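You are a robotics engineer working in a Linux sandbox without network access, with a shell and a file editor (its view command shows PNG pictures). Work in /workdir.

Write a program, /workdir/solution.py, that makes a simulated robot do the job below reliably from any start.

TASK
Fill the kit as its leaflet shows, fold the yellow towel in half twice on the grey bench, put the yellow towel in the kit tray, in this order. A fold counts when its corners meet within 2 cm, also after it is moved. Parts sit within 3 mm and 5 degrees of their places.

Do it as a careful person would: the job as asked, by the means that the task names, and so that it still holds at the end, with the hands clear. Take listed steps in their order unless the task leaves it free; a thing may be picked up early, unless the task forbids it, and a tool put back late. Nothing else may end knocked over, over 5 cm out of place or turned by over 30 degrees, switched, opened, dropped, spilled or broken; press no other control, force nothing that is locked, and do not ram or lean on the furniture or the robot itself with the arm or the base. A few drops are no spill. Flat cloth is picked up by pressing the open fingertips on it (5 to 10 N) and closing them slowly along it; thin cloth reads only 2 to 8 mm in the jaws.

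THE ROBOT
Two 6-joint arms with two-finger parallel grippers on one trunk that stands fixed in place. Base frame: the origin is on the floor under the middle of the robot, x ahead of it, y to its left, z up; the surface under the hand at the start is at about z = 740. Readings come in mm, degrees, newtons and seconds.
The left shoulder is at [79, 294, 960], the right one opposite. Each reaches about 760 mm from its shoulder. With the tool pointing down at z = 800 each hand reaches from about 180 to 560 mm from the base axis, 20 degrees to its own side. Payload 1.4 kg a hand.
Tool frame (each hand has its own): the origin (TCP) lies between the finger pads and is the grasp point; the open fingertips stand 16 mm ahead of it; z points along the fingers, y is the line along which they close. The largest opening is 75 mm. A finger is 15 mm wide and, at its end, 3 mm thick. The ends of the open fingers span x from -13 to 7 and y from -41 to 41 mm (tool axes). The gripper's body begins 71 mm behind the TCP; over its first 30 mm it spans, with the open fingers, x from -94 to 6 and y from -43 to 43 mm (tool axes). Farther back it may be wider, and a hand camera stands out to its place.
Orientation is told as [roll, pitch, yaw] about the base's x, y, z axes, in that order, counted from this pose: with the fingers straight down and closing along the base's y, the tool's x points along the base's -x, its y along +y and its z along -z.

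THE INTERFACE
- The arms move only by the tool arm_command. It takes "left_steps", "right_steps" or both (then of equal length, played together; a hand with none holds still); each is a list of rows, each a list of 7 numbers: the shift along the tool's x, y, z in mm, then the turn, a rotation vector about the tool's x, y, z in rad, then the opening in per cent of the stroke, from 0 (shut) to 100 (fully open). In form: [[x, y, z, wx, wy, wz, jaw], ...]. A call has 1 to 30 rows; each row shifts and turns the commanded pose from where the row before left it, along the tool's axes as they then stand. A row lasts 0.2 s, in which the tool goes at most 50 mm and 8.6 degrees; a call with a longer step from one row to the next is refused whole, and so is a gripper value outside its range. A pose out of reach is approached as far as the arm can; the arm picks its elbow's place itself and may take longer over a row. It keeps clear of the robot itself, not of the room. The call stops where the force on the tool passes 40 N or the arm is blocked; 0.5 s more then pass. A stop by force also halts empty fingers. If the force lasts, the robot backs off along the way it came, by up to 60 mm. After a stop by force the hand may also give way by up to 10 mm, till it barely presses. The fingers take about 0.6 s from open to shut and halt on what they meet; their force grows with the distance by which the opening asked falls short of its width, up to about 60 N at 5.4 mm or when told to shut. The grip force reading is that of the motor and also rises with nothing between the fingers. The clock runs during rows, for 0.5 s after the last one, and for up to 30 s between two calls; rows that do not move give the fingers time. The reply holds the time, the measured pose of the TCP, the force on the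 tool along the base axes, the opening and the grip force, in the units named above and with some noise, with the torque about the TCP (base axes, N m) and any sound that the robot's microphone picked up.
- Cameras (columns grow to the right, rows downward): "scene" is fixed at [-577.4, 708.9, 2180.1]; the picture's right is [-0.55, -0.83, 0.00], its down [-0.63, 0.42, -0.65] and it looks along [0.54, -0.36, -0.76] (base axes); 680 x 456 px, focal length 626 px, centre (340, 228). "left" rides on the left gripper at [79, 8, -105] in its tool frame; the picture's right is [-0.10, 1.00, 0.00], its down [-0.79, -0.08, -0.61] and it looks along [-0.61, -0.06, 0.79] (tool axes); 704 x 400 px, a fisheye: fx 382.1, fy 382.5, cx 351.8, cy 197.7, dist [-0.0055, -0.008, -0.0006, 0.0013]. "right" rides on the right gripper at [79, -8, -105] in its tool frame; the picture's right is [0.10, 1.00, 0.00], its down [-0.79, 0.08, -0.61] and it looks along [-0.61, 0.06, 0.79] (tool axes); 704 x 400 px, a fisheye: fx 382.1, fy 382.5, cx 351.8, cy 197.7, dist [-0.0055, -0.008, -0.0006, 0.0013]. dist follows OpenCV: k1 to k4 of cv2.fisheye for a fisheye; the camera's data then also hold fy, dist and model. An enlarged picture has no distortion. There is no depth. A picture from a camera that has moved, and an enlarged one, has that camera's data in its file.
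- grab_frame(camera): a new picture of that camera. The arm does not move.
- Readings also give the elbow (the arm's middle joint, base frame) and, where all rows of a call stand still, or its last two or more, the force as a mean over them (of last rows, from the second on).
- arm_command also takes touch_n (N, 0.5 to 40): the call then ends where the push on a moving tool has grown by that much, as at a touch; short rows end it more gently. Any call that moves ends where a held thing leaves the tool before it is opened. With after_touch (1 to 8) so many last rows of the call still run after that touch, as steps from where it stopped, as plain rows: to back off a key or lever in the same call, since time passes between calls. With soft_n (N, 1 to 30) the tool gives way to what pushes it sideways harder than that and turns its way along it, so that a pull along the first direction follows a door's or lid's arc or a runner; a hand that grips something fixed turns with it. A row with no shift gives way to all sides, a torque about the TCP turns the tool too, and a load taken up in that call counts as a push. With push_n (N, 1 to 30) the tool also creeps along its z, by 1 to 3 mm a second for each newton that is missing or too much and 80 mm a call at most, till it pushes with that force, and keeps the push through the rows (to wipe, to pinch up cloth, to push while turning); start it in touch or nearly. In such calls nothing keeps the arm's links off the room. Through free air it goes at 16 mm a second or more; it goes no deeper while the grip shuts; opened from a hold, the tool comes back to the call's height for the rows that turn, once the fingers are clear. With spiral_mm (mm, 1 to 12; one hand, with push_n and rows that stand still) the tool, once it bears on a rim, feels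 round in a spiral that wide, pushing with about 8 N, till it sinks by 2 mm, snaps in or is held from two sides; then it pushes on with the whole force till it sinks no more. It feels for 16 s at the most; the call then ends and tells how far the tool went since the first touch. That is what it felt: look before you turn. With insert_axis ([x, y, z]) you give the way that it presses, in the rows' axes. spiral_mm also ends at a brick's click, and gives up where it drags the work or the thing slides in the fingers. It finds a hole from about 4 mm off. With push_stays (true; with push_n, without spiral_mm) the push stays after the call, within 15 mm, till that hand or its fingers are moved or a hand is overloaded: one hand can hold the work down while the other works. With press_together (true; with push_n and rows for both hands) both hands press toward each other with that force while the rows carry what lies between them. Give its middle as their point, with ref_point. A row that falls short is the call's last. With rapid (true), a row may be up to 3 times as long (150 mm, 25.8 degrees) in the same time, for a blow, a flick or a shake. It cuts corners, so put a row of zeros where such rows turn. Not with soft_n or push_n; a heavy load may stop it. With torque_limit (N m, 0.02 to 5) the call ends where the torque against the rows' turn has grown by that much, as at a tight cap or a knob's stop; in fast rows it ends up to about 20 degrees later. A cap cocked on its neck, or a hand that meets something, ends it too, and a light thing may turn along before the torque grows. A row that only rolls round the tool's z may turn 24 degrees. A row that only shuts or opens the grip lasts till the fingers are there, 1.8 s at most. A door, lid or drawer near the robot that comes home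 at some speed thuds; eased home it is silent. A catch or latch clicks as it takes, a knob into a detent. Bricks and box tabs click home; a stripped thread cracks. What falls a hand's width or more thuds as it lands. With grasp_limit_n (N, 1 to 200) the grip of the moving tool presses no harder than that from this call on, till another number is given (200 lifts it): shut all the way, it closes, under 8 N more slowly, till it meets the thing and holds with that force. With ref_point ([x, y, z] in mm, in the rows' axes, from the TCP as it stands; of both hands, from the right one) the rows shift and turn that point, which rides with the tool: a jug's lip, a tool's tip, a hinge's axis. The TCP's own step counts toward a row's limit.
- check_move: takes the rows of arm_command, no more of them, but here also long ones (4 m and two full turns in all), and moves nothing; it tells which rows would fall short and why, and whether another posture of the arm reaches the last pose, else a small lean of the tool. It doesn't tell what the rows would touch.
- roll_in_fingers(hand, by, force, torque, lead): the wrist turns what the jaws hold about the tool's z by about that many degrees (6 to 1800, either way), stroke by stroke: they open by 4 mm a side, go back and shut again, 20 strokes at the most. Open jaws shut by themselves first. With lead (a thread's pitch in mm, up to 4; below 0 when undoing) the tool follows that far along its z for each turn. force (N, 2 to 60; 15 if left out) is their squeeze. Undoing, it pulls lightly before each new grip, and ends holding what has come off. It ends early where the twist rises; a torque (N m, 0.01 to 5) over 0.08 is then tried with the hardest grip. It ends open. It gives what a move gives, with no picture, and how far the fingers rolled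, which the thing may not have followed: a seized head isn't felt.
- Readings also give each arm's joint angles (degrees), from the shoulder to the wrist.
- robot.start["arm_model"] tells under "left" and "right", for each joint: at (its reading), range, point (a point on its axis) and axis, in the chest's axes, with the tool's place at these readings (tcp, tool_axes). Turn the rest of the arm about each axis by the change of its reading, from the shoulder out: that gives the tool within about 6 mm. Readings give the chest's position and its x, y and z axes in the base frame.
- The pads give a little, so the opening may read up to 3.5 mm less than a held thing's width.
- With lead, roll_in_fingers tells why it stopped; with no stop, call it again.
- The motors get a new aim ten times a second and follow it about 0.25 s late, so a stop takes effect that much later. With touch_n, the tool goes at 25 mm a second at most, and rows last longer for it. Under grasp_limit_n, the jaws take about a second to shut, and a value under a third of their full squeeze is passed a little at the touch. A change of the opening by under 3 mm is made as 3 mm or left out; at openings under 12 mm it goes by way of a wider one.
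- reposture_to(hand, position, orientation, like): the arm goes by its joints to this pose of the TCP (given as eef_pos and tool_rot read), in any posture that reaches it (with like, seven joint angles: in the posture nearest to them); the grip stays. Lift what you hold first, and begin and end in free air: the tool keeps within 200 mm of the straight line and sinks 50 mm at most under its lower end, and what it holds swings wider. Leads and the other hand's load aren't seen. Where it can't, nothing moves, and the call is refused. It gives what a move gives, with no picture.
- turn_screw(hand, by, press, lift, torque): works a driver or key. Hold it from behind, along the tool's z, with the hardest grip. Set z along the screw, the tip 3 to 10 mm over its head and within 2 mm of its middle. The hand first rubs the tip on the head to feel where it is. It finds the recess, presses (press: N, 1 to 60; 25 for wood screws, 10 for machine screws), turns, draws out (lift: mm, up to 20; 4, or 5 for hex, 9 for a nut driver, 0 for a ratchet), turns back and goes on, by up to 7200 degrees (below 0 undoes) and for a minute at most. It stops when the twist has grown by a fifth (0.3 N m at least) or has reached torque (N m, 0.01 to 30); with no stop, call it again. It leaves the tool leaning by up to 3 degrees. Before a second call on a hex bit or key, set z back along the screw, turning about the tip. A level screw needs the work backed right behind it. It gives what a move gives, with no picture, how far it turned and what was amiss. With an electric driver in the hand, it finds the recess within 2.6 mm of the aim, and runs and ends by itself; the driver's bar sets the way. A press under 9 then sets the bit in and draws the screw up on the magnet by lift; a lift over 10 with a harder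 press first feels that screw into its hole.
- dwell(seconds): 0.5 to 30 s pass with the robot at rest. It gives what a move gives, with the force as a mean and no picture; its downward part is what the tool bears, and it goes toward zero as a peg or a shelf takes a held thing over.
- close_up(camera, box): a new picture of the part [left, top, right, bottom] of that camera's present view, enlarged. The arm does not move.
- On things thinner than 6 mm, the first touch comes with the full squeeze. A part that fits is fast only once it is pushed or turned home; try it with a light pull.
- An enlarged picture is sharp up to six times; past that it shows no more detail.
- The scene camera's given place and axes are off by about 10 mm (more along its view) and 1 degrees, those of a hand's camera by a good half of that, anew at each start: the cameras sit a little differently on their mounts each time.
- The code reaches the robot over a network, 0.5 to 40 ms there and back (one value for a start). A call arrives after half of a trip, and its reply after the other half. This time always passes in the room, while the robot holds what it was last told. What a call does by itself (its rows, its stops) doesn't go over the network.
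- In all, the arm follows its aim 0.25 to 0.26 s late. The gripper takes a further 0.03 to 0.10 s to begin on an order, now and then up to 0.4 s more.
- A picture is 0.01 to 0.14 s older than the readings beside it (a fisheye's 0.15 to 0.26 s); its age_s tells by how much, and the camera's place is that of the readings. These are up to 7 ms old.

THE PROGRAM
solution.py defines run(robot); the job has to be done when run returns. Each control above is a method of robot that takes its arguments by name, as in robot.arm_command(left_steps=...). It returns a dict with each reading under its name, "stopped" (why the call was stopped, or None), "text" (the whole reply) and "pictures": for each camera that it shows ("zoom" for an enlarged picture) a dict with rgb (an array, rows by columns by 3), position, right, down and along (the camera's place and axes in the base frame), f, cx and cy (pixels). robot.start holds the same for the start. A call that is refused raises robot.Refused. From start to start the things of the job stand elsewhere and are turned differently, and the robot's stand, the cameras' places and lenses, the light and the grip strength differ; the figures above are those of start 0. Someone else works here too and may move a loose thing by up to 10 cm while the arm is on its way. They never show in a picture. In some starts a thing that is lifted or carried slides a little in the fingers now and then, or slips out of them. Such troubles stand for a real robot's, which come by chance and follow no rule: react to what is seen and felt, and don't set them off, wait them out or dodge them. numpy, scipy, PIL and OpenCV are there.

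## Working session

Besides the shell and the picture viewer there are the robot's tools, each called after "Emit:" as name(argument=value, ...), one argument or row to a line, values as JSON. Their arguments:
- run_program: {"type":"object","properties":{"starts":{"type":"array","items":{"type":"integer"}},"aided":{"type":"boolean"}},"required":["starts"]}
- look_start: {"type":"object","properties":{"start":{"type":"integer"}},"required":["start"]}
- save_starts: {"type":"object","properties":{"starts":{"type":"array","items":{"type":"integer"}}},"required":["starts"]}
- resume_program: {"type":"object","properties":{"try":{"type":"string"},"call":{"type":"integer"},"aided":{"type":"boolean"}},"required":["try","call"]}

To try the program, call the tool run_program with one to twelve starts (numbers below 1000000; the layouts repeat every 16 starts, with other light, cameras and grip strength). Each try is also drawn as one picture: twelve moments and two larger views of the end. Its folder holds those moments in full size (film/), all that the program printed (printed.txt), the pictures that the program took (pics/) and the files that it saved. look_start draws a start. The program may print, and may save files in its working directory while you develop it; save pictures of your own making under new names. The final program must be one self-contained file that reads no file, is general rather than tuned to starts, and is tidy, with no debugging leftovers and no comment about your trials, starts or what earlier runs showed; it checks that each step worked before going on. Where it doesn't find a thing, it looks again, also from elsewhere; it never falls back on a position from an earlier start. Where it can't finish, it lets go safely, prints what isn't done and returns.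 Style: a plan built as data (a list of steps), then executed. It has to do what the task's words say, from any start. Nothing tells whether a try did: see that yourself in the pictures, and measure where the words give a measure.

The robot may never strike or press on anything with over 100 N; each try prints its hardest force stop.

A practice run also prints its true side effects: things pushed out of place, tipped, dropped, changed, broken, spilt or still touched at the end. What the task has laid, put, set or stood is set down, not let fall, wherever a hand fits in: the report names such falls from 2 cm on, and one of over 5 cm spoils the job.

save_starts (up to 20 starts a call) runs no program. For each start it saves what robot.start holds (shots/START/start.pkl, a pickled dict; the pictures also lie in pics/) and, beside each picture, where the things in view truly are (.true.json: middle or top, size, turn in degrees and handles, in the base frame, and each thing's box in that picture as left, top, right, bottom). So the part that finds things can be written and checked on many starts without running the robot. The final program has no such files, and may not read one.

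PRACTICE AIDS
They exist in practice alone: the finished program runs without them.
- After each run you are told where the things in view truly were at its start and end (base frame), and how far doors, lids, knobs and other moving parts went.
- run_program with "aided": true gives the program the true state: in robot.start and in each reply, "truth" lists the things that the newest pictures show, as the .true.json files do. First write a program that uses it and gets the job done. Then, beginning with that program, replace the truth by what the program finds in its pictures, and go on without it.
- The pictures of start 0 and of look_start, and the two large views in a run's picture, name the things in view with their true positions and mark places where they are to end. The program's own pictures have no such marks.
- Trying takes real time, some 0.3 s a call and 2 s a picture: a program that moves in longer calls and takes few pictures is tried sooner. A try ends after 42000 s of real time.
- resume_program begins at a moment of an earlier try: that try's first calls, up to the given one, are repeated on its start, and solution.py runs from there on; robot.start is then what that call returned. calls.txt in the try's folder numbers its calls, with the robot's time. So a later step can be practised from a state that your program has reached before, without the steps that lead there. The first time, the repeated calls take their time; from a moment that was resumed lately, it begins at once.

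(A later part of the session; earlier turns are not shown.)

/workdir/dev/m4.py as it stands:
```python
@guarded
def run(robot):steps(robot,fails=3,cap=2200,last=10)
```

View /workdir/dev/v.png

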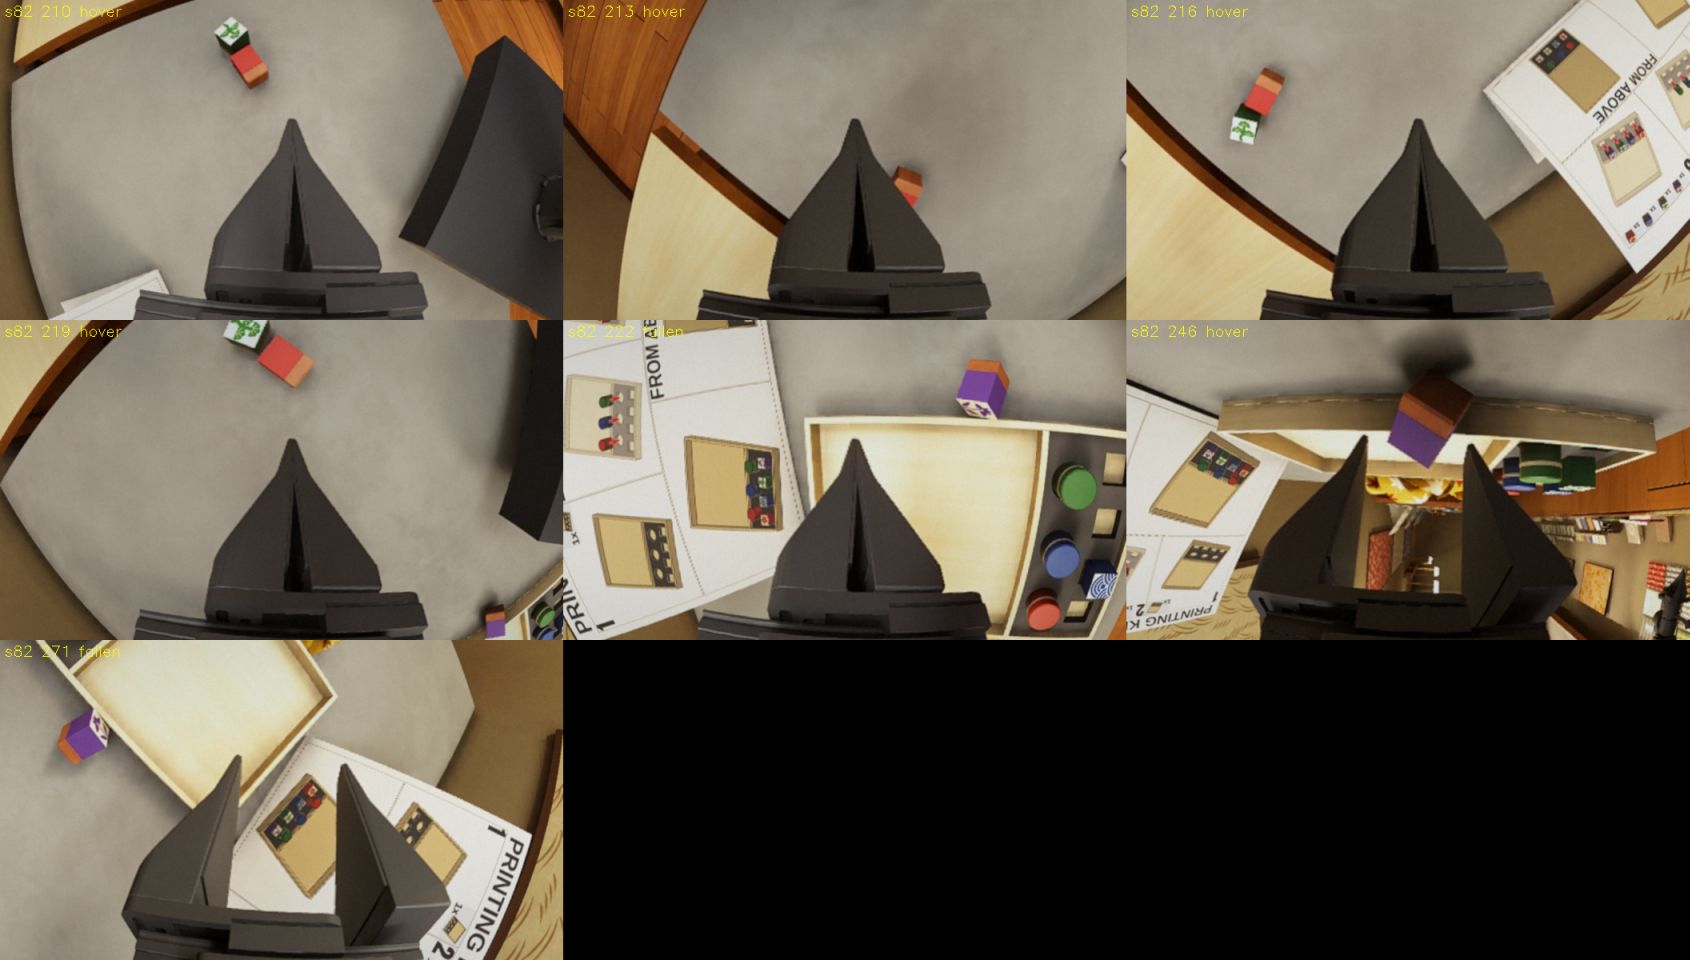

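```bash
cd /workdir && grep -v "REACH\|RESYNC" runs/168_start82/out.txt | awk -F: '$1>776' | cut -c1-110 | tail -32; for r in 165_start37 165_start38 165_start40 165_start46 167_start67 167_start71 137_start7; do echo == $r; grep "fallen\|plan rest\|plan lying\|left the tool.*\|stuck\|moved\|FAIL\|CP next 9" runs/$r/out.txt | awk '/CP next 9/{print; exit} {print}' | sed 's/STOP stopped in//; s/right hand: the held.*/LOST/' | cut -c1-80 | tr '\n' '|' | cut -c1-1200; echo; done
```

```text
1209: fallen [-19.2 -375.6 20.] 0.64 [-13. , -385.4, 25.], [0., 0., 1.]
1209: plan resting_places ['r', -60, 0, 0]
1211: take stamp 4 [-13. -385.4] False [0, 1, 2, 0, 0, 0], 0.6, 0.78
1230: fallen [-16.4 -377. 20.] 0.63 [-10.2, -385.9, 25.], [0., 0., 1.]
1230: plan resting_places ['r', 30, 0, 0]
1233: take stamp 4 [-10.2 -385.9] False [1, -2, 2, 0, 0, 0], 0.63, 0.79
1342: fallen [166. -76.3 20.] 0.65 [166.8, -89.1, 25.], [0., 0., 1.]
1342: plan resting_places ['r', 90, 0, 0]
1344: take stamp 4 [166.8 -89.1] False [1, 0, 4, 0, 0, 0], 0.61, 0.83
1362: fallen [159.4 -96.9 20.] 0.65 [165.8, -91.2, 25.], [0., 0., 1.]
1362: plan resting_places ['r', 2, 0, 0]
1364: take stamp 4 [165.8 -91.2] False [0, 0, 0, 0, 0, 0], 0.63, 0.86
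1395: fallen [160.1 -82.2 20.] 0.64 [167.5, -88.2, 20.], [0., 0., 1.]
1395: plan resting_places ['r', 90, 0, 0]
1397: take stamp 4 [167.5 -88.2] False [1, 0, 0, 0, 0, 0], 0.63, 0.78
1422: fallen [163.5 -78.3 20.] 0.65 [167.5, -87. , 20.], [0., 0., 1.]
1422: plan resting_places ['r', -88, 0, 0]
1424: take stamp 4 [167.5 -87.] False [-1, 0, -2, 0, 0, 0], 0.6, 0.88
1439: fallen [-7.9 -376.7 20.] 0.65 [-11.2, -388. , 20.], [0., 0., 1.]
1439: plan resting_places ['r', -60, 0, 0]
1441: take stamp 4 [-11.2 -388.] False [-2, 1, 0, 0, 0, 0], 0.6, 0.75
1466: fallen [-17.2 -376.2 20.] 0.64 [-9.9, -386.8, 20.], [0., 0., 1.]
1466: plan resting_places ['r', -60, 0, 0]
1468: take stamp 4 [-9.9 -386.8] False [-1, 0, 0, 0, 0, 0], 0.61, 0.8
1503: fallen [-10.8 -377.8 20.] 0.62 [-12.8, -390.5, 20.], [0., 0., -1.]
1503: plan lying_places ['r', -150, -48, 0]
1506: take stamp 4 [-12.8 -390.5] False [4, 1, 0, 0, 0, 0], 0.64, 0.86
1524: fallen [-13. -393.8 20.] 0.67 [-9.2, -390.6, 14.], [-0.8, -0.5, 0.]
1524: FAIL put the stamps in their pockets not every stamp went into its pocket
1525: CP next 5 fill_pockets t 3223.5 2868
1525: CAP
1525: real time 2869
== 165_start37
126:  row 10 LOST|136: fallen [-14.7 -78.6 20.] 0.66 [-5.7, -77.9, 17.], [1., 0., 0.]|136: plan lying_places ['r', 0, -2, -10]|164: fallen [9.8 -397.6 20.] 0.65 [13.9, -391.1, 17.], [0.5, 0.9, 0.]|164: plan resting_places ['r', -116, 45, -10]|285: CP next 9 check_kit t 518.3 446|

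== 165_start38
102:  row 3 LOST|124: fallen [57.5 -175.1 20.] 0.66 [52.6, -191.8, 17.], [0.3, 1. , 0.]|143: plan resting_places ['r', -102, 50, 0]|269: CP next 9 check_kit t 495.7 426|

== 165_start40
190: plan resting_places ['r', -12, 0, 0]|207:  row 16 LOST|215: fallen [60.5 -225.4 20.] 0.68 [55.5, -220.1, 14.], [0.6, -0.8, 0.]|215: plan resting_places ['r', -60, -38, 0]|262: CP next 9 check_kit t 477.8 410|

== 165_start46
207:  stuck [-1. -2.6 10.5] [0.4 -2.4 10.4] [-2.4 -0.6 11.2] [-0.3 2.3 11.1] [-0|221: plan resting_places ['r', 57, 52, -4]|246: fallen [32.7 -179.3 20.] 0.68 [26.7, -183. , 14.], [0.9, 0.5, 0.]|246: plan lying_places ['r', 30, -10, 0]|263: fallen [-27.1 -383.6 20.] 0.68 [-30.6, -390.9, 14.], [0.5, 0.8, 0.]|263: plan resting_places ['r', 58, -38, 0]|312: CP next 9 check_kit t 577.0 496|

== 167_start67
127:  stuck [0.8 1.4 3.5] [1. 3.6 3.8] [-0.7 -0.6 3.3] [-2.4 2.6 4.9] [3. 1.1 3.|171:  stuck [0.1 2.6 5.6] [1.6 4.7 5.6] [-0.6 0.1 6.] [-0.6 1.8 5.7] [2. 0.3 5.6|185: fallen [-99.3 -407.1 20.] 0.66 [-88.1, -405.9, 17.], [0.7, -0.7, 0.]|214:  stuck [-0.5 -1.2 5.3] [1.1 1.3 5.3] [-3.6 -0.4 11.4] [-0.4 -0.7 5.3] [0.6 |233:  stuck [-0.9 -1.1 5.7] [0.9 1.1 9.7] [-0.9 -2.8 5.6] [-1.7 1.8 10.] [3.4 -1|254:  stuck [1.1 -1.6 6.1] [1.9 2.8 10.5] [-0. -3.2 6.2] [0.4 -0. 6.3] [1.2 -2.2|280: plan lying_places ['r', -44, -14, 0]|303: fallen [-115.2 -381.2 20.] 0.65 [-109.8, -390.1, 17.], [-0.5, -0.9, 0.]|303: plan resting_places ['r', -120, -38, 0]|342: fallen [-98.1 -388.1 20.] 0.66 [-110.3, -389.4, 17.], [-0.5, -0.9, 0.]|342: plan resting_places ['r', -120, -38, 0]|425:  stuck [-1. -0.3 8.7] [-4.5 -1.5 8.8] [-0.9 -2.1 8.7] [-2.5 -4.1 8.7] [-1.1|465:  stuck [-0.9 0.5 10.5] [-4.2 -0.9 10.9] [-0.4 -1.3 10.7] [-1.1 -2.6 10.8] [|508: CP next 9 check_kit t 864.6 838|

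== 167_start71
99:  row 1 LOST|106: fallen [43.1 -243.7 20.] 0.63 [38.3, -234.8, 17.], [-0.4, 0.9, 0.]|128: plan resting_places ['r', -75, 43, 20]|214:  stuck [-0.9 0.3 14.4] [0.2 -1. 14.6] [0.3 2.2 3.4] [1.3 -0.2 3.6] [-4.1 -0|247: plan resting_places ['r', 25, 32, 0]|283: CP next 9 check_kit t 506.9 493|

== 137_start7
156: plan resting_places ['r', 28, 32]|173:  row 8 LOST|178: fallen [-31.7 -215.8 20.] 0.67 [-37.8, -219.2, 14.], [0.8, 0.6, 0.]|178: plan lying_places ['r', 34, -10]|194: fallen [-69.2 -244.6 20.] 0.67 [-71.5, -248.9, 14.], [0.1, 1. , 0.]|194: plan resting_places ['r', 86, -38]|213:  row 8 LOST|220: fallen [-32.9 -153.8 20.] 0.67 [-31.6, -159.9, 19.], [-0.1, 1. , 0.]|220: plan resting_places ['r', -74, 44]|241:  row 10 LOST|246: fallen [-129.1 -254.3 20.] 0.62 [-126.6, -259.9, 14.], [-0.4, 0.9, 0.]|246: plan resting_places ['r', -66, 46]|252:  row 8 LOST|310: FAIL put the stamps in their pockets 1 of the kit's parts could not be foun|363: FAIL find the kit's parts 1 of the kit's parts could not be found|418: FAIL find the kit's parts 1 of the kit's parts could not be found|
```

```bash
cd /workdir && awk -F: '$1<510' runs/167_start67/out.txt | grep -v "CP next" | cut -c1-130 | head -100
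```

```text
5: found right 260 30 285, 0.99 [400.4 -148.3 740.] -1.86
32: cal left [1.1 1.5 1.4 2. 1.3 1. 0.8 0.8 1.6 0.5]
58: cal right [1. 0.5 1.5 1.2 1. 0.6 1.1 0.8 1.6 1.5]
66: ['jar', 2, 0.67, 'jar', -132, 0.45, 'jar', 112, 0.36, 'stamp', 3, 0.64, 'stamp', -132, 0.37, 'stamp', 95, 0.31, 'stamp', -78, 
74: plan seats ['r', 60, 0, 0]
76: take jar -132 [-46.1 -183.8] True [0, 0, 0, 0, 0, 0], 0.61, 0.68
82:  hold [3 0 0 0 0 0] 0.54 0.73 tray 231, 0.98
84:  hold [0 0 0 0 0 0] 0.57 0.72 tray 223, 0.98
89:  down 1 [-0.9 -0.1 3.3] [-0.5 -0.3 -2.2] [2.1, 1.0]
94:  seated 201, 0.99 1.1 0.2 0.83, 40, 0.00
94: plan seats ['r', -110, -16, 0]
96: take jar 112 [211.4 -130.9] False [-4, 2, 4, 0, 0, 0], 0.56, 0.71
101:  hold [3 1 -6 0 -6 0] 0.58 0.6 tray 241, 0.91
103:  hold [0 0 0 0 0 0] 0.64 0.65 tray 222, 0.97
127:  stuck [0.8 1.4 3.5] [1. 3.6 3.8] [-0.7 -0.6 3.3] [-2.4 2.6 4.9] [3. 1.1 3.6]
129:  hold [0 0 0 0 0 0] 0.62 0.58 tray 255, 0.98
131:  hold [0 0 0 0 0 0] 0.63 0.65 tray 222, 0.97
136:  down 1 [0.6 -0.4 2.4] [0.6 -0.2 1.9] [2.8, 0.9]
141:  seated 251, 0.97 14.1 0.9 0.75, 28, 0.05
145:  hold [-4 -1 12 0 -3 0] 0.38 0.48 tray 259, 0.97
147:  hold [-1 -1 8 0 0 0] 0.36 0.51 tray 236, 0.98
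171:  stuck [0.1 2.6 5.6] [1.6 4.7 5.6] [-0.6 0.1 6.] [-0.6 1.8 5.7] [2. 0.3 5.6]
185: fallen [-99.3 -407.1 20.] 0.66 [-88.1, -405.9, 17.], [0.7, -0.7, 0.]
185: plan seats ['r', -130, -20, 0]
187: take jar 2 [206.6 -247.9] True [-2, 1, 2, 0, 0, 0], 0.65, 0.82
194:  hold [8 0 -8 0 -6 0] 0.55 0.7 tray 210, 1.0
196:  hold [0 0 0 0 0 0] 0.61 0.74 tray 190, 0.99
214:  stuck [-0.5 -1.2 5.3] [1.1 1.3 5.3] [-3.6 -0.4 11.4] [-0.4 -0.7 5.3] [0.6 -0.6 5.5]
216:  hold [-1 0 0 0 0 0] 0.6 0.7 tray 201, 1.0
218:  hold [1 0 0 0 0 0] 0.6 0.78 tray 190, 0.99
233:  stuck [-0.9 -1.1 5.7] [0.9 1.1 9.7] [-0.9 -2.8 5.6] [-1.7 1.8 10.] [3.4 -1.6 10.8]
235:  hold [0 0 0 0 0 0] 0.6 0.68 tray 204, 0.99
237:  hold [0 0 0 0 0 0] 0.62 0.79 tray 187, 1.0
254:  stuck [1.1 -1.6 6.1] [1.9 2.8 10.5] [-0. -3.2 6.2] [0.4 -0. 6.3] [1.2 -2.2 6.3]
261: plan seats ['r', -120, 0, 0]
263: take jar 2 [-29.8 -351.1] True [0, 0, 0, 0, 0, 0], 0.62, 0.66
268:  hold [0 0 0 0 0 0] 0.6 0.81 tray 212, 0.95
270:  hold [0 0 0 0 0 0] 0.59 0.78 tray 219, 0.99
275:  down 1 [0.3 0.6 2.8] [0.5 0.3 -2.1] [1.9, 1.5]
280:  seated 189, 0.97 0.7 0.2 0.83, 40, 0.00
280: plan lying_places ['r', -44, -14, 0]
282: take jar 112 [-102.5 -392.] False [-1, 2, 0, 0, 0, 0], 0.51, 0.61
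303: fallen [-115.2 -381.2 20.] 0.65 [-109.8, -390.1, 17.], [-0.5, -0.9, 0.]
303: plan resting_places ['r', -120, -38, 0]
305: take jar 112 [-99.8 -372.8] False [2, -1, 0, 0, 0, 0], 0.61, 0.5
342: fallen [-98.1 -388.1 20.] 0.66 [-110.3, -389.4, 17.], [-0.5, -0.9, 0.]
342: plan resting_places ['r', -120, -38, 0]
344: take jar 112 [-100.3 -372.1] False [2, 0, 0, 0, 0, 0], 0.63, 0.68
356: plan seats ['r', 0, 0, 0]
358: take jar 112 [-14.7 -349.] True [0, 0, 0, 0, 0, 0], 0.61, 0.72
364:  hold [2 1 0 0 0 0] 0.56 0.74 tray 204, 0.96
366:  hold [0 0 0 0 0 0] 0.58 0.73 tray 192, 0.97
370:  down 1 [-1. 0. 4.] [-1. 0.3 -1.6] [2.9, 1.8]
375:  seated 182, 0.97 0.9 0.2 0.80, 40, 0.00
376: plan seats ['r', -68, 0, 0]
378: take stamp -78 [-120.4 -216.] True [0, 0, 0, 0, 0, 0], 0.72, 0.99
385:  hold [-1 0 -2 0 0 0] 0.65 0.7 tray 215, 1.0
387:  hold [0 0 0 0 -3 0] 0.61 0.86 tray 198, 0.99
392:  down 1 [-0.1 0.8 3.9] [0.1 0.8 -1.4] [2.1, 0.5]
397:  seated 191, 1.0 0.3 1.0 0.92, 40, 0.24
397: plan seats ['r', -20, 0, 0]
399: take stamp -132 [-51.8 -272.1] True [0, 0, 0, 0, 0, 0], 0.67, 0.68
405:  hold [4 0 0 0 -3 0] 0.61 0.71 tray 198, 1.0
407:  hold [0 0 0 0 0 0] 0.63 0.7 tray 182, 1.0
425:  stuck [-1. -0.3 8.7] [-4.5 -1.5 8.8] [-0.9 -2.1 8.7] [-2.5 -4.1 8.7] [-1.1 1.1 8.7]
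427:  hold [0 0 0 0 0 0] 0.63 0.7 tray 202, 1.0
429:  hold [0 0 0 0 0 0] 0.64 0.7 tray 187, 1.0
434:  down 1 [-0.1 -0.3 3.7] [-0. -0.6 -1.] [2.1, 1.0]
439:  seated 183, 0.99 0.5 0.5 0.88, 40, 0.27
439: plan seats ['r', -23, 0, 0]
441: take stamp 95 [39. -199.9] True [0, 0, 0, 0, 0, 0], 0.7, 0.76
447:  hold [3 0 0 0 -3 0] 0.61 0.7 tray 179, 0.99
449:  hold [1 0 0 0 0 0] 0.62 0.64 tray 159, 1.0
465:  stuck [-0.9 0.5 10.5] [-4.2 -0.9 10.9] [-0.4 -1.3 10.7] [-1.1 -2.6 10.8] [-2.3 2.1 10.5]
467:  hold [0 0 0 0 0 0] 0.64 0.66 tray 180, 0.99
469:  hold [0 0 0 0 0 0] 0.64 0.66 tray 159, 1.0
478:  down 3 [-1.2 -1.3 10.2] [-5.7 -0.8 10.2] [0.5 -0.6 2.8] [0.4 -0.5 -1.2] [0.9, 1.2]
483:  seated 162, 1.0 1.0 0.4 0.92, 40, 0.22
483: plan seats ['r', -28, 0, 0]
485: take stamp 3 [73.8 -306.6] True [0, 0, 0, 0, 0, 0], 0.73, 0.84
492:  hold [1 0 2 0 0 0] 0.62 0.79 tray 109, 0.99
494:  hold [0 0 0 0 0 0] 0.63 0.87 tray 87, 1.0
498:  down 1 [-0.7 -0.5 2.7] [-0.7 -0.4 0.6] [2.6, 1.2]
503:  seated 116, 1.0 0.6 0.1 0.92, 40, 0.28
507:  seated 205, 1.0 0.3 0.2 0.82, 40, 0.00
507:  seated 205, 1.0 0.9 0.2 0.82, 40, 0.00
507:  seated 205, 1.0 0.2 0.2 0.81, 35, 0.00
507:  seated 205, 1.0 0.1 0.3 0.88, 39, 0.20
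507:  seated 205, 1.0 0.3 0.4 0.88, 39, 0.14
507:  seated 205, 1.0 0.8 0.2 0.89, 39, 0.15
507:  seated 205, 1.0 0.2 0.1 0.90, 40, 0.17
507: kit 0
```

```bash
cd /workdir && wc -l src/*.py && cat dev/dbg.py && cat go.sh && ls runs | tail -5
```

```text
   509 src/a_base.py
   158 src/b_tray.py
   273 src/c_cell.py
   281 src/d_parts.py
    83 src/e_leaflet.py
   301 src/f_kit.py
   204 src/g_towel.py
   309 src/h_cloth.py
   293 src/i_fold.py
   102 src/j_plan.py
  2513 total

import pickle, time
np.set_printoptions(precision=1,suppress=True,linewidth=200)
_T0=time.time()
def log(*a):
    import re
    t=' '.join(map(str,a));t=re.sub(r'np\.\w+|array|, dtype=\w+|[()]','',t);t=re.sub(r'(\.\d\d)\d+',r'\1',t);t=re.sub(r' +',' ',t).replace('[ ','[').replace(' ]',']')
    with open('out.txt','a') as f:print(f'{getattr(Rig,"n",0)}:',t,file=f)
_call=Rig.call;Rig.n=0;SETTLE=[];Rig.truth={};VIEWS=[]
def _dcall(self,control,**k):
    r=_call(self,control,**k);Rig.n+=1;self.last=r
    for t in r.get('truth') or []:
        if 'centre' in t:Rig.truth[t['name']]=t
    if r.get('stopped') and 'touch' not in str(r['stopped']):log('STOP',r['stopped'])
    if 'out of reach' in r.get('text',''):log('REACH',[l[:11]+l[56:190] for l in r['text'].split('\n') if 'out of reach' in l],*([[np.degrees(a.angles_for(a.aim)).round() for a in self.arms],arms_apart(*[(a,a.aim[None]) for a in self.arms])] if 'other arm' in r['text'] else []))
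    return r
Rig.call=_dcall
_look=Rig.look
def _dlook(self,arm,at=None):
    v=_look(self,arm,at);d=dict(v.__dict__);d['clear']=(v.clear>0);VIEWS.append(dict(view=d,n=Rig.n,hand=arm.hand,tool=arm.tool,width=arm.width,truth=dict(Rig.truth),T0=getattr(Rig,'T0',None),tag=getattr(self,'tag','')));return v
Rig.look=_dlook
def save_state(w,f='state.pkl'):
    pickle.dump(dict(arms=[(a.rough_stand,a.errors) for a in w.arms],truth=Rig.truth,extra={k:v for k,v in w.__dict__.items() if k in('tray','leaflet','bench')}),open(f,'wb'))
def save_views():
    for v in VIEWS:
        d=v['view'];d['rgb']=cv2.imencode('.jpg',d['rgb'],[cv2.IMWRITE_JPEG_QUALITY,97,cv2.IMWRITE_JPEG_SAMPLING_FACTOR,cv2.IMWRITE_JPEG_SAMPLING_FACTOR_444])[1];d['clear']=cv2.imencode('.png',np.uint8(d['clear']))[1]
    pickle.dump(VIEWS,open('views.pkl','wb'))
def load_state(w,S):
    for a,(r,e) in zip(w.arms,S['arms']):a.rough_stand=r;a.set_errors(e);a.calibrated=True
    w.__dict__.update(S['extra']);Rig.truth.update(S['truth'])
def TT():
    t=Rig.truth['kit tray'];return inverse(pose([*t['centre'][:2],740],yawed(t['yaw']+90)))
import traceback
def guarded(f):
    def run(robot):
        try:f(robot)
        except Failure as e:log('FAILURE',e)
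        except Exception:open('out.txt','a').write(traceback.format_exc()[-900:])
        finally:save_views();log('real time',round(time.time()-_T0))
    return run

import os,hashlib
def startup(robot):
    w=Workplace(robot);key=hashlib.md5(robot.start['pictures']['scene']['rgb'][::40,::40].tobytes()[:0]+repr((robot.start['pictures']['scene']['position'],robot.start['left_eef_pos'])).encode()).hexdigest()[:8];f=f'/workdir/dev/cal/{key}.pkl'
    if os.path.exists(f):
        load_state(w,pickle.load(open(f,'rb')));w.set_jaws({a:0 for a in w.arms});w.park(w.left)
    else:
        find_tray(w);uncover_tray(w)
        for h in HANDS:calibrate_arm(w,h)
        if abs(w.facing)<20:save_state(w,f)
    return w
def C():return apply(Rig.T0,Rig.truth['yellow towel']['own_corners']).round().astype(int) if 'yellow towel' in Rig.truth else np.zeros(0)
def CC():
    c=C()
    if not len(c):return ''
    if np.ptp(c[:,:2],axis=0).max()<60:
        return f'{c[0].tolist()} {(c[1:]-c[0]).tolist()} SPREAD {length(c[:,None]-c).max():.0f}'.replace(', ',',')
    return str(c.tolist()).replace(', ',',')
SNAP={}
def snap(w,a,r=50):
    w.tag='end';w.look(a,apply(a.tool,np.array(list(itertools.product((-r*.8,r*.8),(-r,r),(16,))))+[15,0,0]))
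def peek(w,p=None,r=200):
    S=View(pickle.load(open(SCENE,'rb'))['pictures']['scene'])
    p=np.mean([apply(a.tool,[0,0,16]) for a in w.arms if not w.is_parked(a)],0) if p is None else p
    c=S.project(apply(inverse(w.right.stand),p));h=r*626/1800
    pic=w.call('close_up',camera='scene',box=[int(c[0]-1.4*h),int(c[1]-h),int(c[0]+1.4*h),int(c[1]+h)])['pictures']['zoom']
    v=View(pic);d=dict(v.__dict__);d['clear']=v.clear>0;VIEWS.append(dict(view=d,n=Rig.n,hand='scene',truth=dict(Rig.truth),T0=Rig.T0,tag='snap'))
SCENE='/workdir/shots/0/start.pkl'
def full(w,*arms):
    for a in arms:w.tag='snap';w.look(a)
def say(w,t,extra=None):
    log(t,*[f'{a.width}/{a.squeeze}N z{apply(a.tool,[0,0,16])[2]:.0f}' for a in w.arms],CC() if extra is None else [e.round() for e in extra.values()])
    if t in SNAP.get(Rig.k,''):peek(w)
    if t.upper() in SNAP.get(Rig.k,''):full(w,*w.arms)
def show(w):
    s=w.towel;f,size,stray=s.rectangle()
    log('shape',round(s.share,2),f[:2,3].round(),round(heading(f[:3,0])),size.round(),round(stray),[round(c.bluntness) for c in s.quadrangle()] if stray<30 else '',CC())
def mark(w):
    checkpoint(w,Rig.k,'mark')
    if time.time()-_T0>getattr(Rig,'cap',9999):raise Failure('CAP')
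def _key(r):return '/workdir/dev/cp/%.1f_%.0f_%.0f.pkl'%(r['clock'],*[np.round(sum(r[h+'_eef_pos'])/5) for h in HANDS])
def checkpoint(w,k,name):
    r=w.call('dwell',seconds=.5);rb=w.robot;w.robot=None
    import io,sys
    S=dict(w=_plain(w),n=Rig.n,k=k,truth=Rig.truth,T0=getattr(Rig,'T0',None),pos=r['left_eef_pos']+r['right_eef_pos']);pickle.dump(S,open(_key(r),'wb'));pickle.dump(S,open(f'cp{Rig.n}.pkl','wb'));w.robot=rb;log('CP next',k,name,'t',r['clock'],round(time.time()-_T0))
def _plain(w):
    d=dict(w.__dict__);d.pop('last',0);d.pop('left');d.pop('right');d['arms']=[{**a.__dict__,'lens':{**a.lens.__dict__,'rgb':None,'clear':np.uint8(a.lens.clear)}} for a in w.arms]
    d['orders']=[o.__dict__ for o in w.orders];d['parts']={w.orders.index(o):p.__dict__ for o,p in w.parts.items()};d['filled']=[w.orders.index(o) for o in w.filled];d['towel']=w.towel and w.towel.__dict__;return d
def _mk(c,d):o=c.__new__(c);o.__dict__.update(d);return o
def _work(d):
    w=_mk(Workplace,d);w.left,w.right=w.arms=[_mk(Arm,{**a,'lens':_mk(View,a['lens'])}) for a in d['arms']];w.orders=[_mk(Part,o) for o in d['orders']]
    w.parts={w.orders[i]:_mk(Part,p) for i,p in d['parts'].items()};w.filled={w.orders[i] for i in d['filled']};w.towel=d['towel'] and _mk(Shape,d['towel']);return w
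def restore(robot):
    import glob
    r=robot.start
    if r['clock']==0:
        Rig.truth.update({t['name']:t for t in r.get('truth') or [] if 'centre' in t})
        if Rig.truth:Rig.T0=TT()
        w=startup(robot)
        return w,0
    L=[pickle.load(open(f,'rb')) for f in glob.glob('/workdir/dev/cp/*.pkl') if abs(float(f.split('/')[-1].split('_')[0])-r['clock'])<.35]
    S=min(L,key=lambda S:length(np.subtract(S['pos'],r['left_eef_pos']+r['right_eef_pos'])));w=_work(S['w']);w.robot=robot;[a.note(r) for a in w.arms];Rig.n=S['n'];Rig.truth.update(S['truth']);Rig.T0=S['T0'];return w,S['k']
def steps(robot,first=None,last=99,fails=99,snaps={},cap=1900):
    SNAP.update(snaps);Rig.cap=cap
    w,k=restore(robot);k=max(k,3) if first is None else first;L=JOB[1:]+TIDYING;F=Counter()
    w.__dict__.setdefault('towel_area',raised(grid([-170,170],[150,550],30)).reshape(-1,3));w.__dict__.setdefault('towel_trailing',0);w.__dict__.setdefault('hangings',0);w.towel and w.towel.__dict__.setdefault('trailing',0);w.__dict__.setdefault('towel_size',np.array([320,335]))
    while k<min(len(L),last):
        s=L[k];Rig.k=k
        try:s.action(w,*s.arguments);k+=1
        except (Failure,robot.Refused) as e:
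            log('FAIL',s.task,e);let_go(w);F[s]+=1;k-=s.back
            if F[s]==s.tries or sum(v for q,v in F.items() if q.action not in(smooth_towel,spread_towel) and L.index(q)>8)>=fails:last=0
        checkpoint(w,k,s.action.__name__)
        if time.time()-_T0>cap and k<13:log('CAP');break
    return w

def rel(f):return str(apply(inverse(f),apply(Rig.T0,Rig.truth['yellow towel']['own_corners'])).round().astype(int).tolist()).replace(', ',',') if 'yellow towel' in Rig.truth else ''
def told(T):return T and [(a.hand[0],*[round(v) for v in Rotation.from_matrix(t[:3,:3]@FINGERS_DOWN).as_euler('ZXY',degrees=True)[[0,2,1]]*[1,-1,1]]) for a,t in T.items()]
def tips(w,f):return [apply(inverse(f)@a.tool,16*UP).round() for a in w.arms]
def closeups(w):
    f,size,_=w.towel.rectangle();w.tag='close';a=min(w.arms,key=w.is_parked)
    w.look(a,raised(np.r_[w.towel.points-25,w.towel.points+25,w.towel.points+[25,-25],w.towel.points-[25,-25]]));VIEWS[-1].update(outline=w.towel.points,k=Rig.k);w.tag=''
    if Rig.k in(17,19):
        q=w.towel.quadrangle()[1];p=raised(q.apex+18*toward(q.inward)+45*np.array([[1,1],[1,-1],[-1,1],[-1,-1]]),5)
        w.face(a,p,within=330,normal=unit(np.r_[-toward(q.inward-30),.9]),steepness=.5);w.tag='slant';w.look(a,p);w.tag='';VIEWS[-1].update(outline=w.towel.points,k=Rig.k)
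#!/bin/bash
cd /workdir; printf '@guarded\ndef run(robot):steps(robot,%s)\n' "$1" > dev/m4.py; ./mk.sh dev/m4.py
167_start73
167_start74
167_start77
168_start66
168_start82
```

```bash
cd /workdir && cat src/f_kit.py
```

```text
# ---------------------------------------------------------------- filling the kit

GRIP_HEIGHT, PAD_AHEAD, CARRY_HEIGHT = 36.0, 8.0, 54.0
JAW_SPARE = 18.0
# A part that lies on its side is gripped this far above its axis, to keep the slanting fingers off the bench.
LYING_LIFT = 5.0


def hand_points(arm, opening):
    """The hand's outline, with further points all along the fingers."""
    shares = np.array([0.1, 0.2, 0.35, 0.5, 0.75])[:, None, None]
    fingers = [hull[:4] + shares * (hull[4:] - hull[:4]) for hull in gripper_hulls(opening, 84)[:2]]
    return np.vstack([arm.outline(opening), *fingers[0], *fingers[1]])


def parts_room(work, points, but):
    """Distance of points from all parts but one."""
    room = np.full(points.shape[:-1], 500.0)
    for order, frame in known_frames(work, but).items():
        x, y, z = np.moveaxis(apply(inverse(frame), points), -1, 0)
        across = [np.hypot(x, y)] if order.kind == "jar" else [abs(x), abs(y)]
        along = np.maximum(z - PART_HEIGHT, -z)
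        room = np.minimum(room, outside(*np.subtract(across, HALF_WIDTH[order.kind]), along))
    return room


def hand_merit(work, order, tools, opening):
    """How freely the hand can come down to each pose and rise again; negative where it cannot."""
    arm = work.right
    above = shifted(tools, CARRY_HEIGHT * UP)
    merit = np.min([arm.slack(tools) - 1.5, arm.slack(above) - 1.5,
                    arm.body_room(tools) - 6, arm.body_room(above) - 6], 0)
    shape = hand_points(arm, opening)
    points, margin = apply_each(tools[merit > 0], shape), np.where(shape[:, 2] > -10, 0, 6)
    rooms = [points[..., 2] - margin - 1, work.leaflet_room(points) - 6, parts_room(work, points, order) - 3,
             work.tray_room(points) - margin + 1]
    merit[merit > 0] = np.minimum(merit[merit > 0], np.min(rooms, (0, 2), initial=8))
    return merit


def grip_pose(yaw, lean, roll=0.0):
    """The hand's pose in the frame of the part that it grips."""
    return pose((GRIP_HEIGHT - PAD_AHEAD) * UP, hand_axes(yaw, lean, roll)) @ pose([0, 0, -PAD_AHEAD])


def grips(work, order, askew, spare):
    """Ways to take a part: the hand's poses, how the part then sits in it, and their merits."""
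    part = work.parts[order]
    yaws = np.arange(0, 360, 10) if order.kind == "jar" else np.add.outer(np.arange(0, 360, 90), askew)
    leans = np.arange(-180, 180, 4) if part.fallen else np.arange(-24, 57, 4)
    yaw, lean, roll = (axis.ravel() for axis in np.meshgrid(yaws, leans, np.arange(-12, 13, 4)))
    higher = pose(part.frame[2, :3] * [LYING_LIFT, LYING_LIFT, (2 * GRIP_HEIGHT - PART_HEIGHT) * (part.frame[2, 2] < -0.5)])
    tools = part.frame @ higher @ grip_pose(yaw, lean, roll)
    slew = wrapped(yaw, 90) * (order.kind == "stamp")
    holds = inverse(higher @ grip_pose(yaw - slew, lean))
    merit = hand_merit(work, order, tools, 2 * HALF_WIDTH[order.kind] + spare)
    fit = merit > 0
    return tools[fit], holds[fit], (merit - 0.1 * abs(lean) - 0.5 * abs(roll) - 0.3 * abs(slew))[fit]


def seats(work, order):
    """The poses in which a part may sit in its pocket."""
    yaws = np.arange(0, 360, 15) if order.kind == "jar" else np.zeros(1)
    return work.tray @ order.frame @ pose([0, 0, 0], turn(np.radians(yaws)[:, None] * UP))


def resting_places(work, order):
    """Free places on the bench, within easy reach, where a part can be stood and taken anew."""
    arm = work.right
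    points = raised(grid(*BENCH + [[50, 50], [0, -700]], 20), 15).reshape(-1, 3)
    room = np.min([parts_room(work, points, order), work.tray_room(points), work.leaflet_room(points)], 0)
    ease = np.minimum(room, 70) - 0.3 * abs(length(points[:, :2] - arm.shoulder[:2]) - 370)
    chosen = raised(points[room > 40][np.argsort(-ease[room > 40])[:12]])
    return np.array([pose(place, yawed(yaw)) for place in chosen for yaw in range(0, 360, 30)]).reshape(-1, 4, 4)


def lying_places(work, order):
    """Poses in which a part that cannot be stood up in one go can be laid, so that it can be from there."""
    lying = resting_places(work, order) @ twist([-PART_HEIGHT / 2, 0, HALF_WIDTH[order.kind], 0, 90, 0])
    ease = np.min([hand_merit(work, order, lying @ twist([-LYING_LIFT, 0, 0, slew, 0, 0]) @ grip_pose(0, 52), STROKE / 2)
                   for slew in (-20, 20)], 0)
    return np.array([place @ pose([0, 0, 0], yawed(yaw)) for place in lying[ease > 0] for yaw in range(0, 360, 90)]).reshape(-1, 4, 4)


def best_goal(work, order, hold, goals):
    """The one among these poses of a part that is easiest to reach with the part so held, or None."""
    tools = goals @ inverse(hold)
    merit = hand_merit(work, order, tools, 2 * HALF_WIDTH[order.kind] + 8)
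    effort = abs(work.right.angles_for(tools)[:, 5]) + abs(heading(goals[:, :3, 0])) / 100
    ease = np.where(merit > 0, merit - effort, -np.inf)
    return goals[np.argmax(ease)] if (merit > 0).any() else None


def plan_transfer(work, order, destination, spare):
    """The best grip, hold and goal that take a part to one of the poses that `destination` gives."""
    if work.parts[order].fallen and destination is seats:
        return None
    tools, holds, merits = grips(work, order, [0] if destination is seats else np.arange(-40, 41, 10), spare)
    goals = destination(work, order)
    lowest = apply_each(goals[:4, None] @ inverse(holds), work.right.outline(STROKE / 2))[..., 2].min(-1)
    usable = np.flatnonzero((lowest > 3).any(0))
    for k in usable[np.argsort(-merits[usable])][:150]:
        goal = best_goal(work, order, holds[k], goals)
        if goal is not None:
            return tools[k], holds[k], goal
    return None


def holding(arm, order):
    return arm.width > 2 * HALF_WIDTH[order.kind] - 6


def seen_hold(view, tool, kind, hold):
    """How the part sits in the hand by this picture; it may have slid or swung in the fingers."""
    frame = fit_part(view, tool, kind, tool @ hold, (9, 1, 14, 0, 21, 0))
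    return hold if frame is None else inverse(tool) @ frame


def drawn_back(tool, share=1.0):
    """The pose from which the hand goes in for this grip."""
    return shifted(tool @ pose([0, 0, -24 * share]), 18 * share * UP)


def aim(work, order, tool):
    """Look at the part from just above; returns the corrected grip, or None if the part is elsewhere."""
    arm, expected = work.right, work.parts[order]
    work.tag = 'hover'
    view = work.look(arm)
    noticed = not expected.fallen and order in notice_parts(work, view, expected.place + [[-130], [130]])
    distance, angle = gap(expected.frame, work.parts[order].frame)
    if distance > 8 or angle > 10:
        log('moved', distance, angle)
        return None
    frame = fit_part(view, arm.tool, order.kind, work.parts[order].frame, (14, 12, 14, 0, 0, 0))
    log('take', order.kind, round(heading(order.tint)), expected.place, noticed, view.dbg)
    if frame is None and not noticed:
        find_parts(work, [order])
        return None
    return shifted(tool, (work.parts[order].frame if frame is None else frame)[:3, 3] - expected.frame[:3, 3])


def take(work, order, tool, spare):
    """Grip the part and lift it; returns whether it is in the hand."""
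    arm = work.right
    arm.jaw = 2 * HALF_WIDTH[order.kind] + spare
    work.swing(arm, drawn_back(tool), GRIP_HEIGHT + CARRY_HEIGHT)
    tool = aim(work, order, tool)
    if tool is None:
        return False
    work.move({arm: [drawn_back(tool, 0.65), shifted(tool, 1.5 * UP)]}, step=10, rest=1)
    work.settle({arm: tool}, 3, 2)
    work.set_jaws({arm: 0}, grasp_limit_n=40)
    work.move({arm: [shifted(tool, CARRY_HEIGHT * UP)]}, step=18)
    if holding(arm, order):
        del work.parts[order]
    return holding(arm, order)


def tray_near(work, view):
    """The tray's pose as this picture shows it, if it is still where it was."""
    return track_tray(view, work.tray, (12, 8, 5, 3, 2, 2), work.taken, (10, 10, 3, 1, 1, 3))


def line_up(work, order, hold, seat):
    """Bring the held part just over its pocket; returns how it is held and where the seat is."""
    arm, tray = work.right, work.tray
    for clearance in (22, 18):
        view = work.look(arm)
        VIEWS[-1].update(hold=hold, kind=order.kind)
        hold = seen_hold(view, arm.tool, order.kind, hold)
        d = view.dbg
        view.hide(body_points(order.kind, arm.tool @ hold, 2), 2)
        tray = tray_near(work, view)
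        log('  hold', *d, 'tray', view.dbg)
        if tray is None or not holding(arm, order):
            return hold, None
        work.tray = levelled(tray)
        work.move({arm: [shifted(tray @ seat @ inverse(hold), clearance * UP)]}, step=12, rest=1)
    return hold, tray @ seat


def sink(work, hold, seat):
    """Lower the part into its pocket; if it lands on the foam, try again a little to each side."""
    arm, goal = work.right, seat @ inverse(hold)
    depth = FOAM_TOP - TRAY_FLOOR

    def offset():
        return (inverse(seat) @ arm.tool @ hold)[:3, 3]

    o = []
    for aside in [np.zeros(2), *2.2 * toward(heading(goal[:3, 0]) + np.array([0, 180, 90, 270]))]:
        above = shifted(goal, raised(aside, depth + 4))
        work.move({arm: [above]}, step=4, rest=1)
        work.settle({arm: above}, 1.8, 2)
        work.move({arm: [shifted(arm.aim, raised(0.4 * (above - arm.tool)[:2, 3], -depth - 1))]}, step=4, rest=1)
        o.append(offset())
        if offset()[2] < depth - 4:
            work.move({arm: [shifted(arm.aim, -5 * UP)]}, step=3, rest=1)
        if offset()[2] < 3:
            log('  down', len(o), *o, offset(), SETTLE[-2:])
            return True
    log('  stuck', *o)
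    return False


def is_seated(work, view, order):
    """Whether the picture shows the part down in its pocket, the right way round."""
    tray = tray_near(work, view)
    seat = (work.tray if tray is None else tray) @ order.frame
    for part in parts_in(work, view, seat[:2, 3] + [[-40], [40]], seat[2, 3]):
        distance, angle = gap(seat, part.turned_like(order).frame)
        log('  seated', view.dbg, round(distance, 1), round(angle, 1), part.dbg)
        if order_for(work, part) is order and distance < 2.5 and (order.kind == "jar" or angle < 4):
            return True
    return False


def insert(work, order, hold, seat):
    """Put the held part into its pocket, and take it up again as long as it does not sit well."""
    arm, width = work.right, 2 * HALF_WIDTH[order.kind]
    seat = inverse(work.tray) @ seat
    for _ in range(3):
        above = shifted(work.tray @ seat @ inverse(hold), (CARRY_HEIGHT - TRAY_FLOOR) * UP)
        if not (work.swing(arm, above, GRIP_HEIGHT + CARRY_HEIGHT) and holding(arm, order)):
            break
        work.tag = 'held'
        hold, place = line_up(work, order, hold, seat)
        if place is None:
            refind_tray(work)
        elif sink(work, hold, place):
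            goal = arm.tool
            work.move({arm: [goal]})
            work.set_jaws({arm: width + 8})
            work.move({arm: [shifted(goal, 25 * UP)]}, step=9)
            arm.jaw = width + JAW_SPARE
            work.move({arm: [shifted(goal, 55 * UP)]}, rest=2)
            work.filled.add(order)
            work.tag = 'done'
            if is_seated(work, work.look(arm), order):
                return
            work.filled.remove(order)
            work.move({arm: [shifted(goal, 4 * UP)]}, step=12, rest=1)
            work.set_jaws({arm: 0})
    set_down(work, order, hold, best_goal(work, order, hold, resting_places(work, order)))


def set_down(work, order, hold, place):
    """Stand the held part on the bench, and see where it is."""
    arm = work.right
    if holding(arm, order):
        if place is None:
            raise Failure(f"there is no room to set the {order.kind} down")
        work.swing(arm, shifted(place @ inverse(hold), 22 * UP), GRIP_HEIGHT + CARRY_HEIGHT)
        goal = place @ inverse(seen_hold(work.look(arm), arm.tool, order.kind, hold))
        work.move({arm: [shifted(goal, 8 * UP), shifted(goal, -UP)]}, step=5, rest=1)
        work.set_jaws({arm: 2 * HALF_WIDTH[order.kind] + JAW_SPARE})
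        work.move({arm: [shifted(goal, 45 * UP)]}, step=15, rest=2)
        work.tag = 'rest'
        if order in notice_parts(work, work.look(arm), place[:2, 3] + [[-80], [80]]):
            return
    find_parts(work, [order])


def fill_pockets(work, kind):
    """Put all parts of this kind into their pockets, the nearest first."""
    for _ in range(25):
        pending = [order for order in work.parts if order.kind == kind]
        if not pending:
            return
        pending.sort(key=lambda order: length(work.parts[order].place - work.right.shoulder[:2]))
        for destination, spare, order in itertools.product((seats, resting_places, lying_places),
                                                           (JAW_SPARE, JAW_SPARE / 2), pending):
            transfer = plan_transfer(work, order, destination, spare)
            if transfer:
                break
        else:
            raise Failure(f"no {kind} that is left can be reached")
        tool, hold, goal = transfer
        log('plan', destination.__name__, told({work.right: tool}))
        if take(work, order, tool, spare):
            (insert if destination is seats else set_down)(work, order, hold, goal)
    raise Failure(f"not every {kind} went into its pocket")


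def check_kit(work):
    """See that every part sits in its pocket; those that do not count as loose again."""
    doubtful = list(work.orders)
    for within in (400, 330, 290):
        tops = apply(work.tray, raised([order.place for order in doubtful], TRAY_FLOOR + PART_HEIGHT))
        marks = np.vstack([foam_marks(work)[::4], (tops[:, None] + raised(25 * section("jar", 4)[0])).reshape(-1, 3)])
        work.face(work.right, marks, border=30, within=within, steepness=0.8)
        work.tag = 'kit'
        view = work.look(work.right)
        doubtful = [order for order in doubtful if not is_seated(work, view, order)]
        log('kit', len(doubtful))
        if not doubtful:
            return
    work.filled -= set(doubtful)
    raise Failure(f"{len(doubtful)} of the kit's parts are not in their pockets")
```

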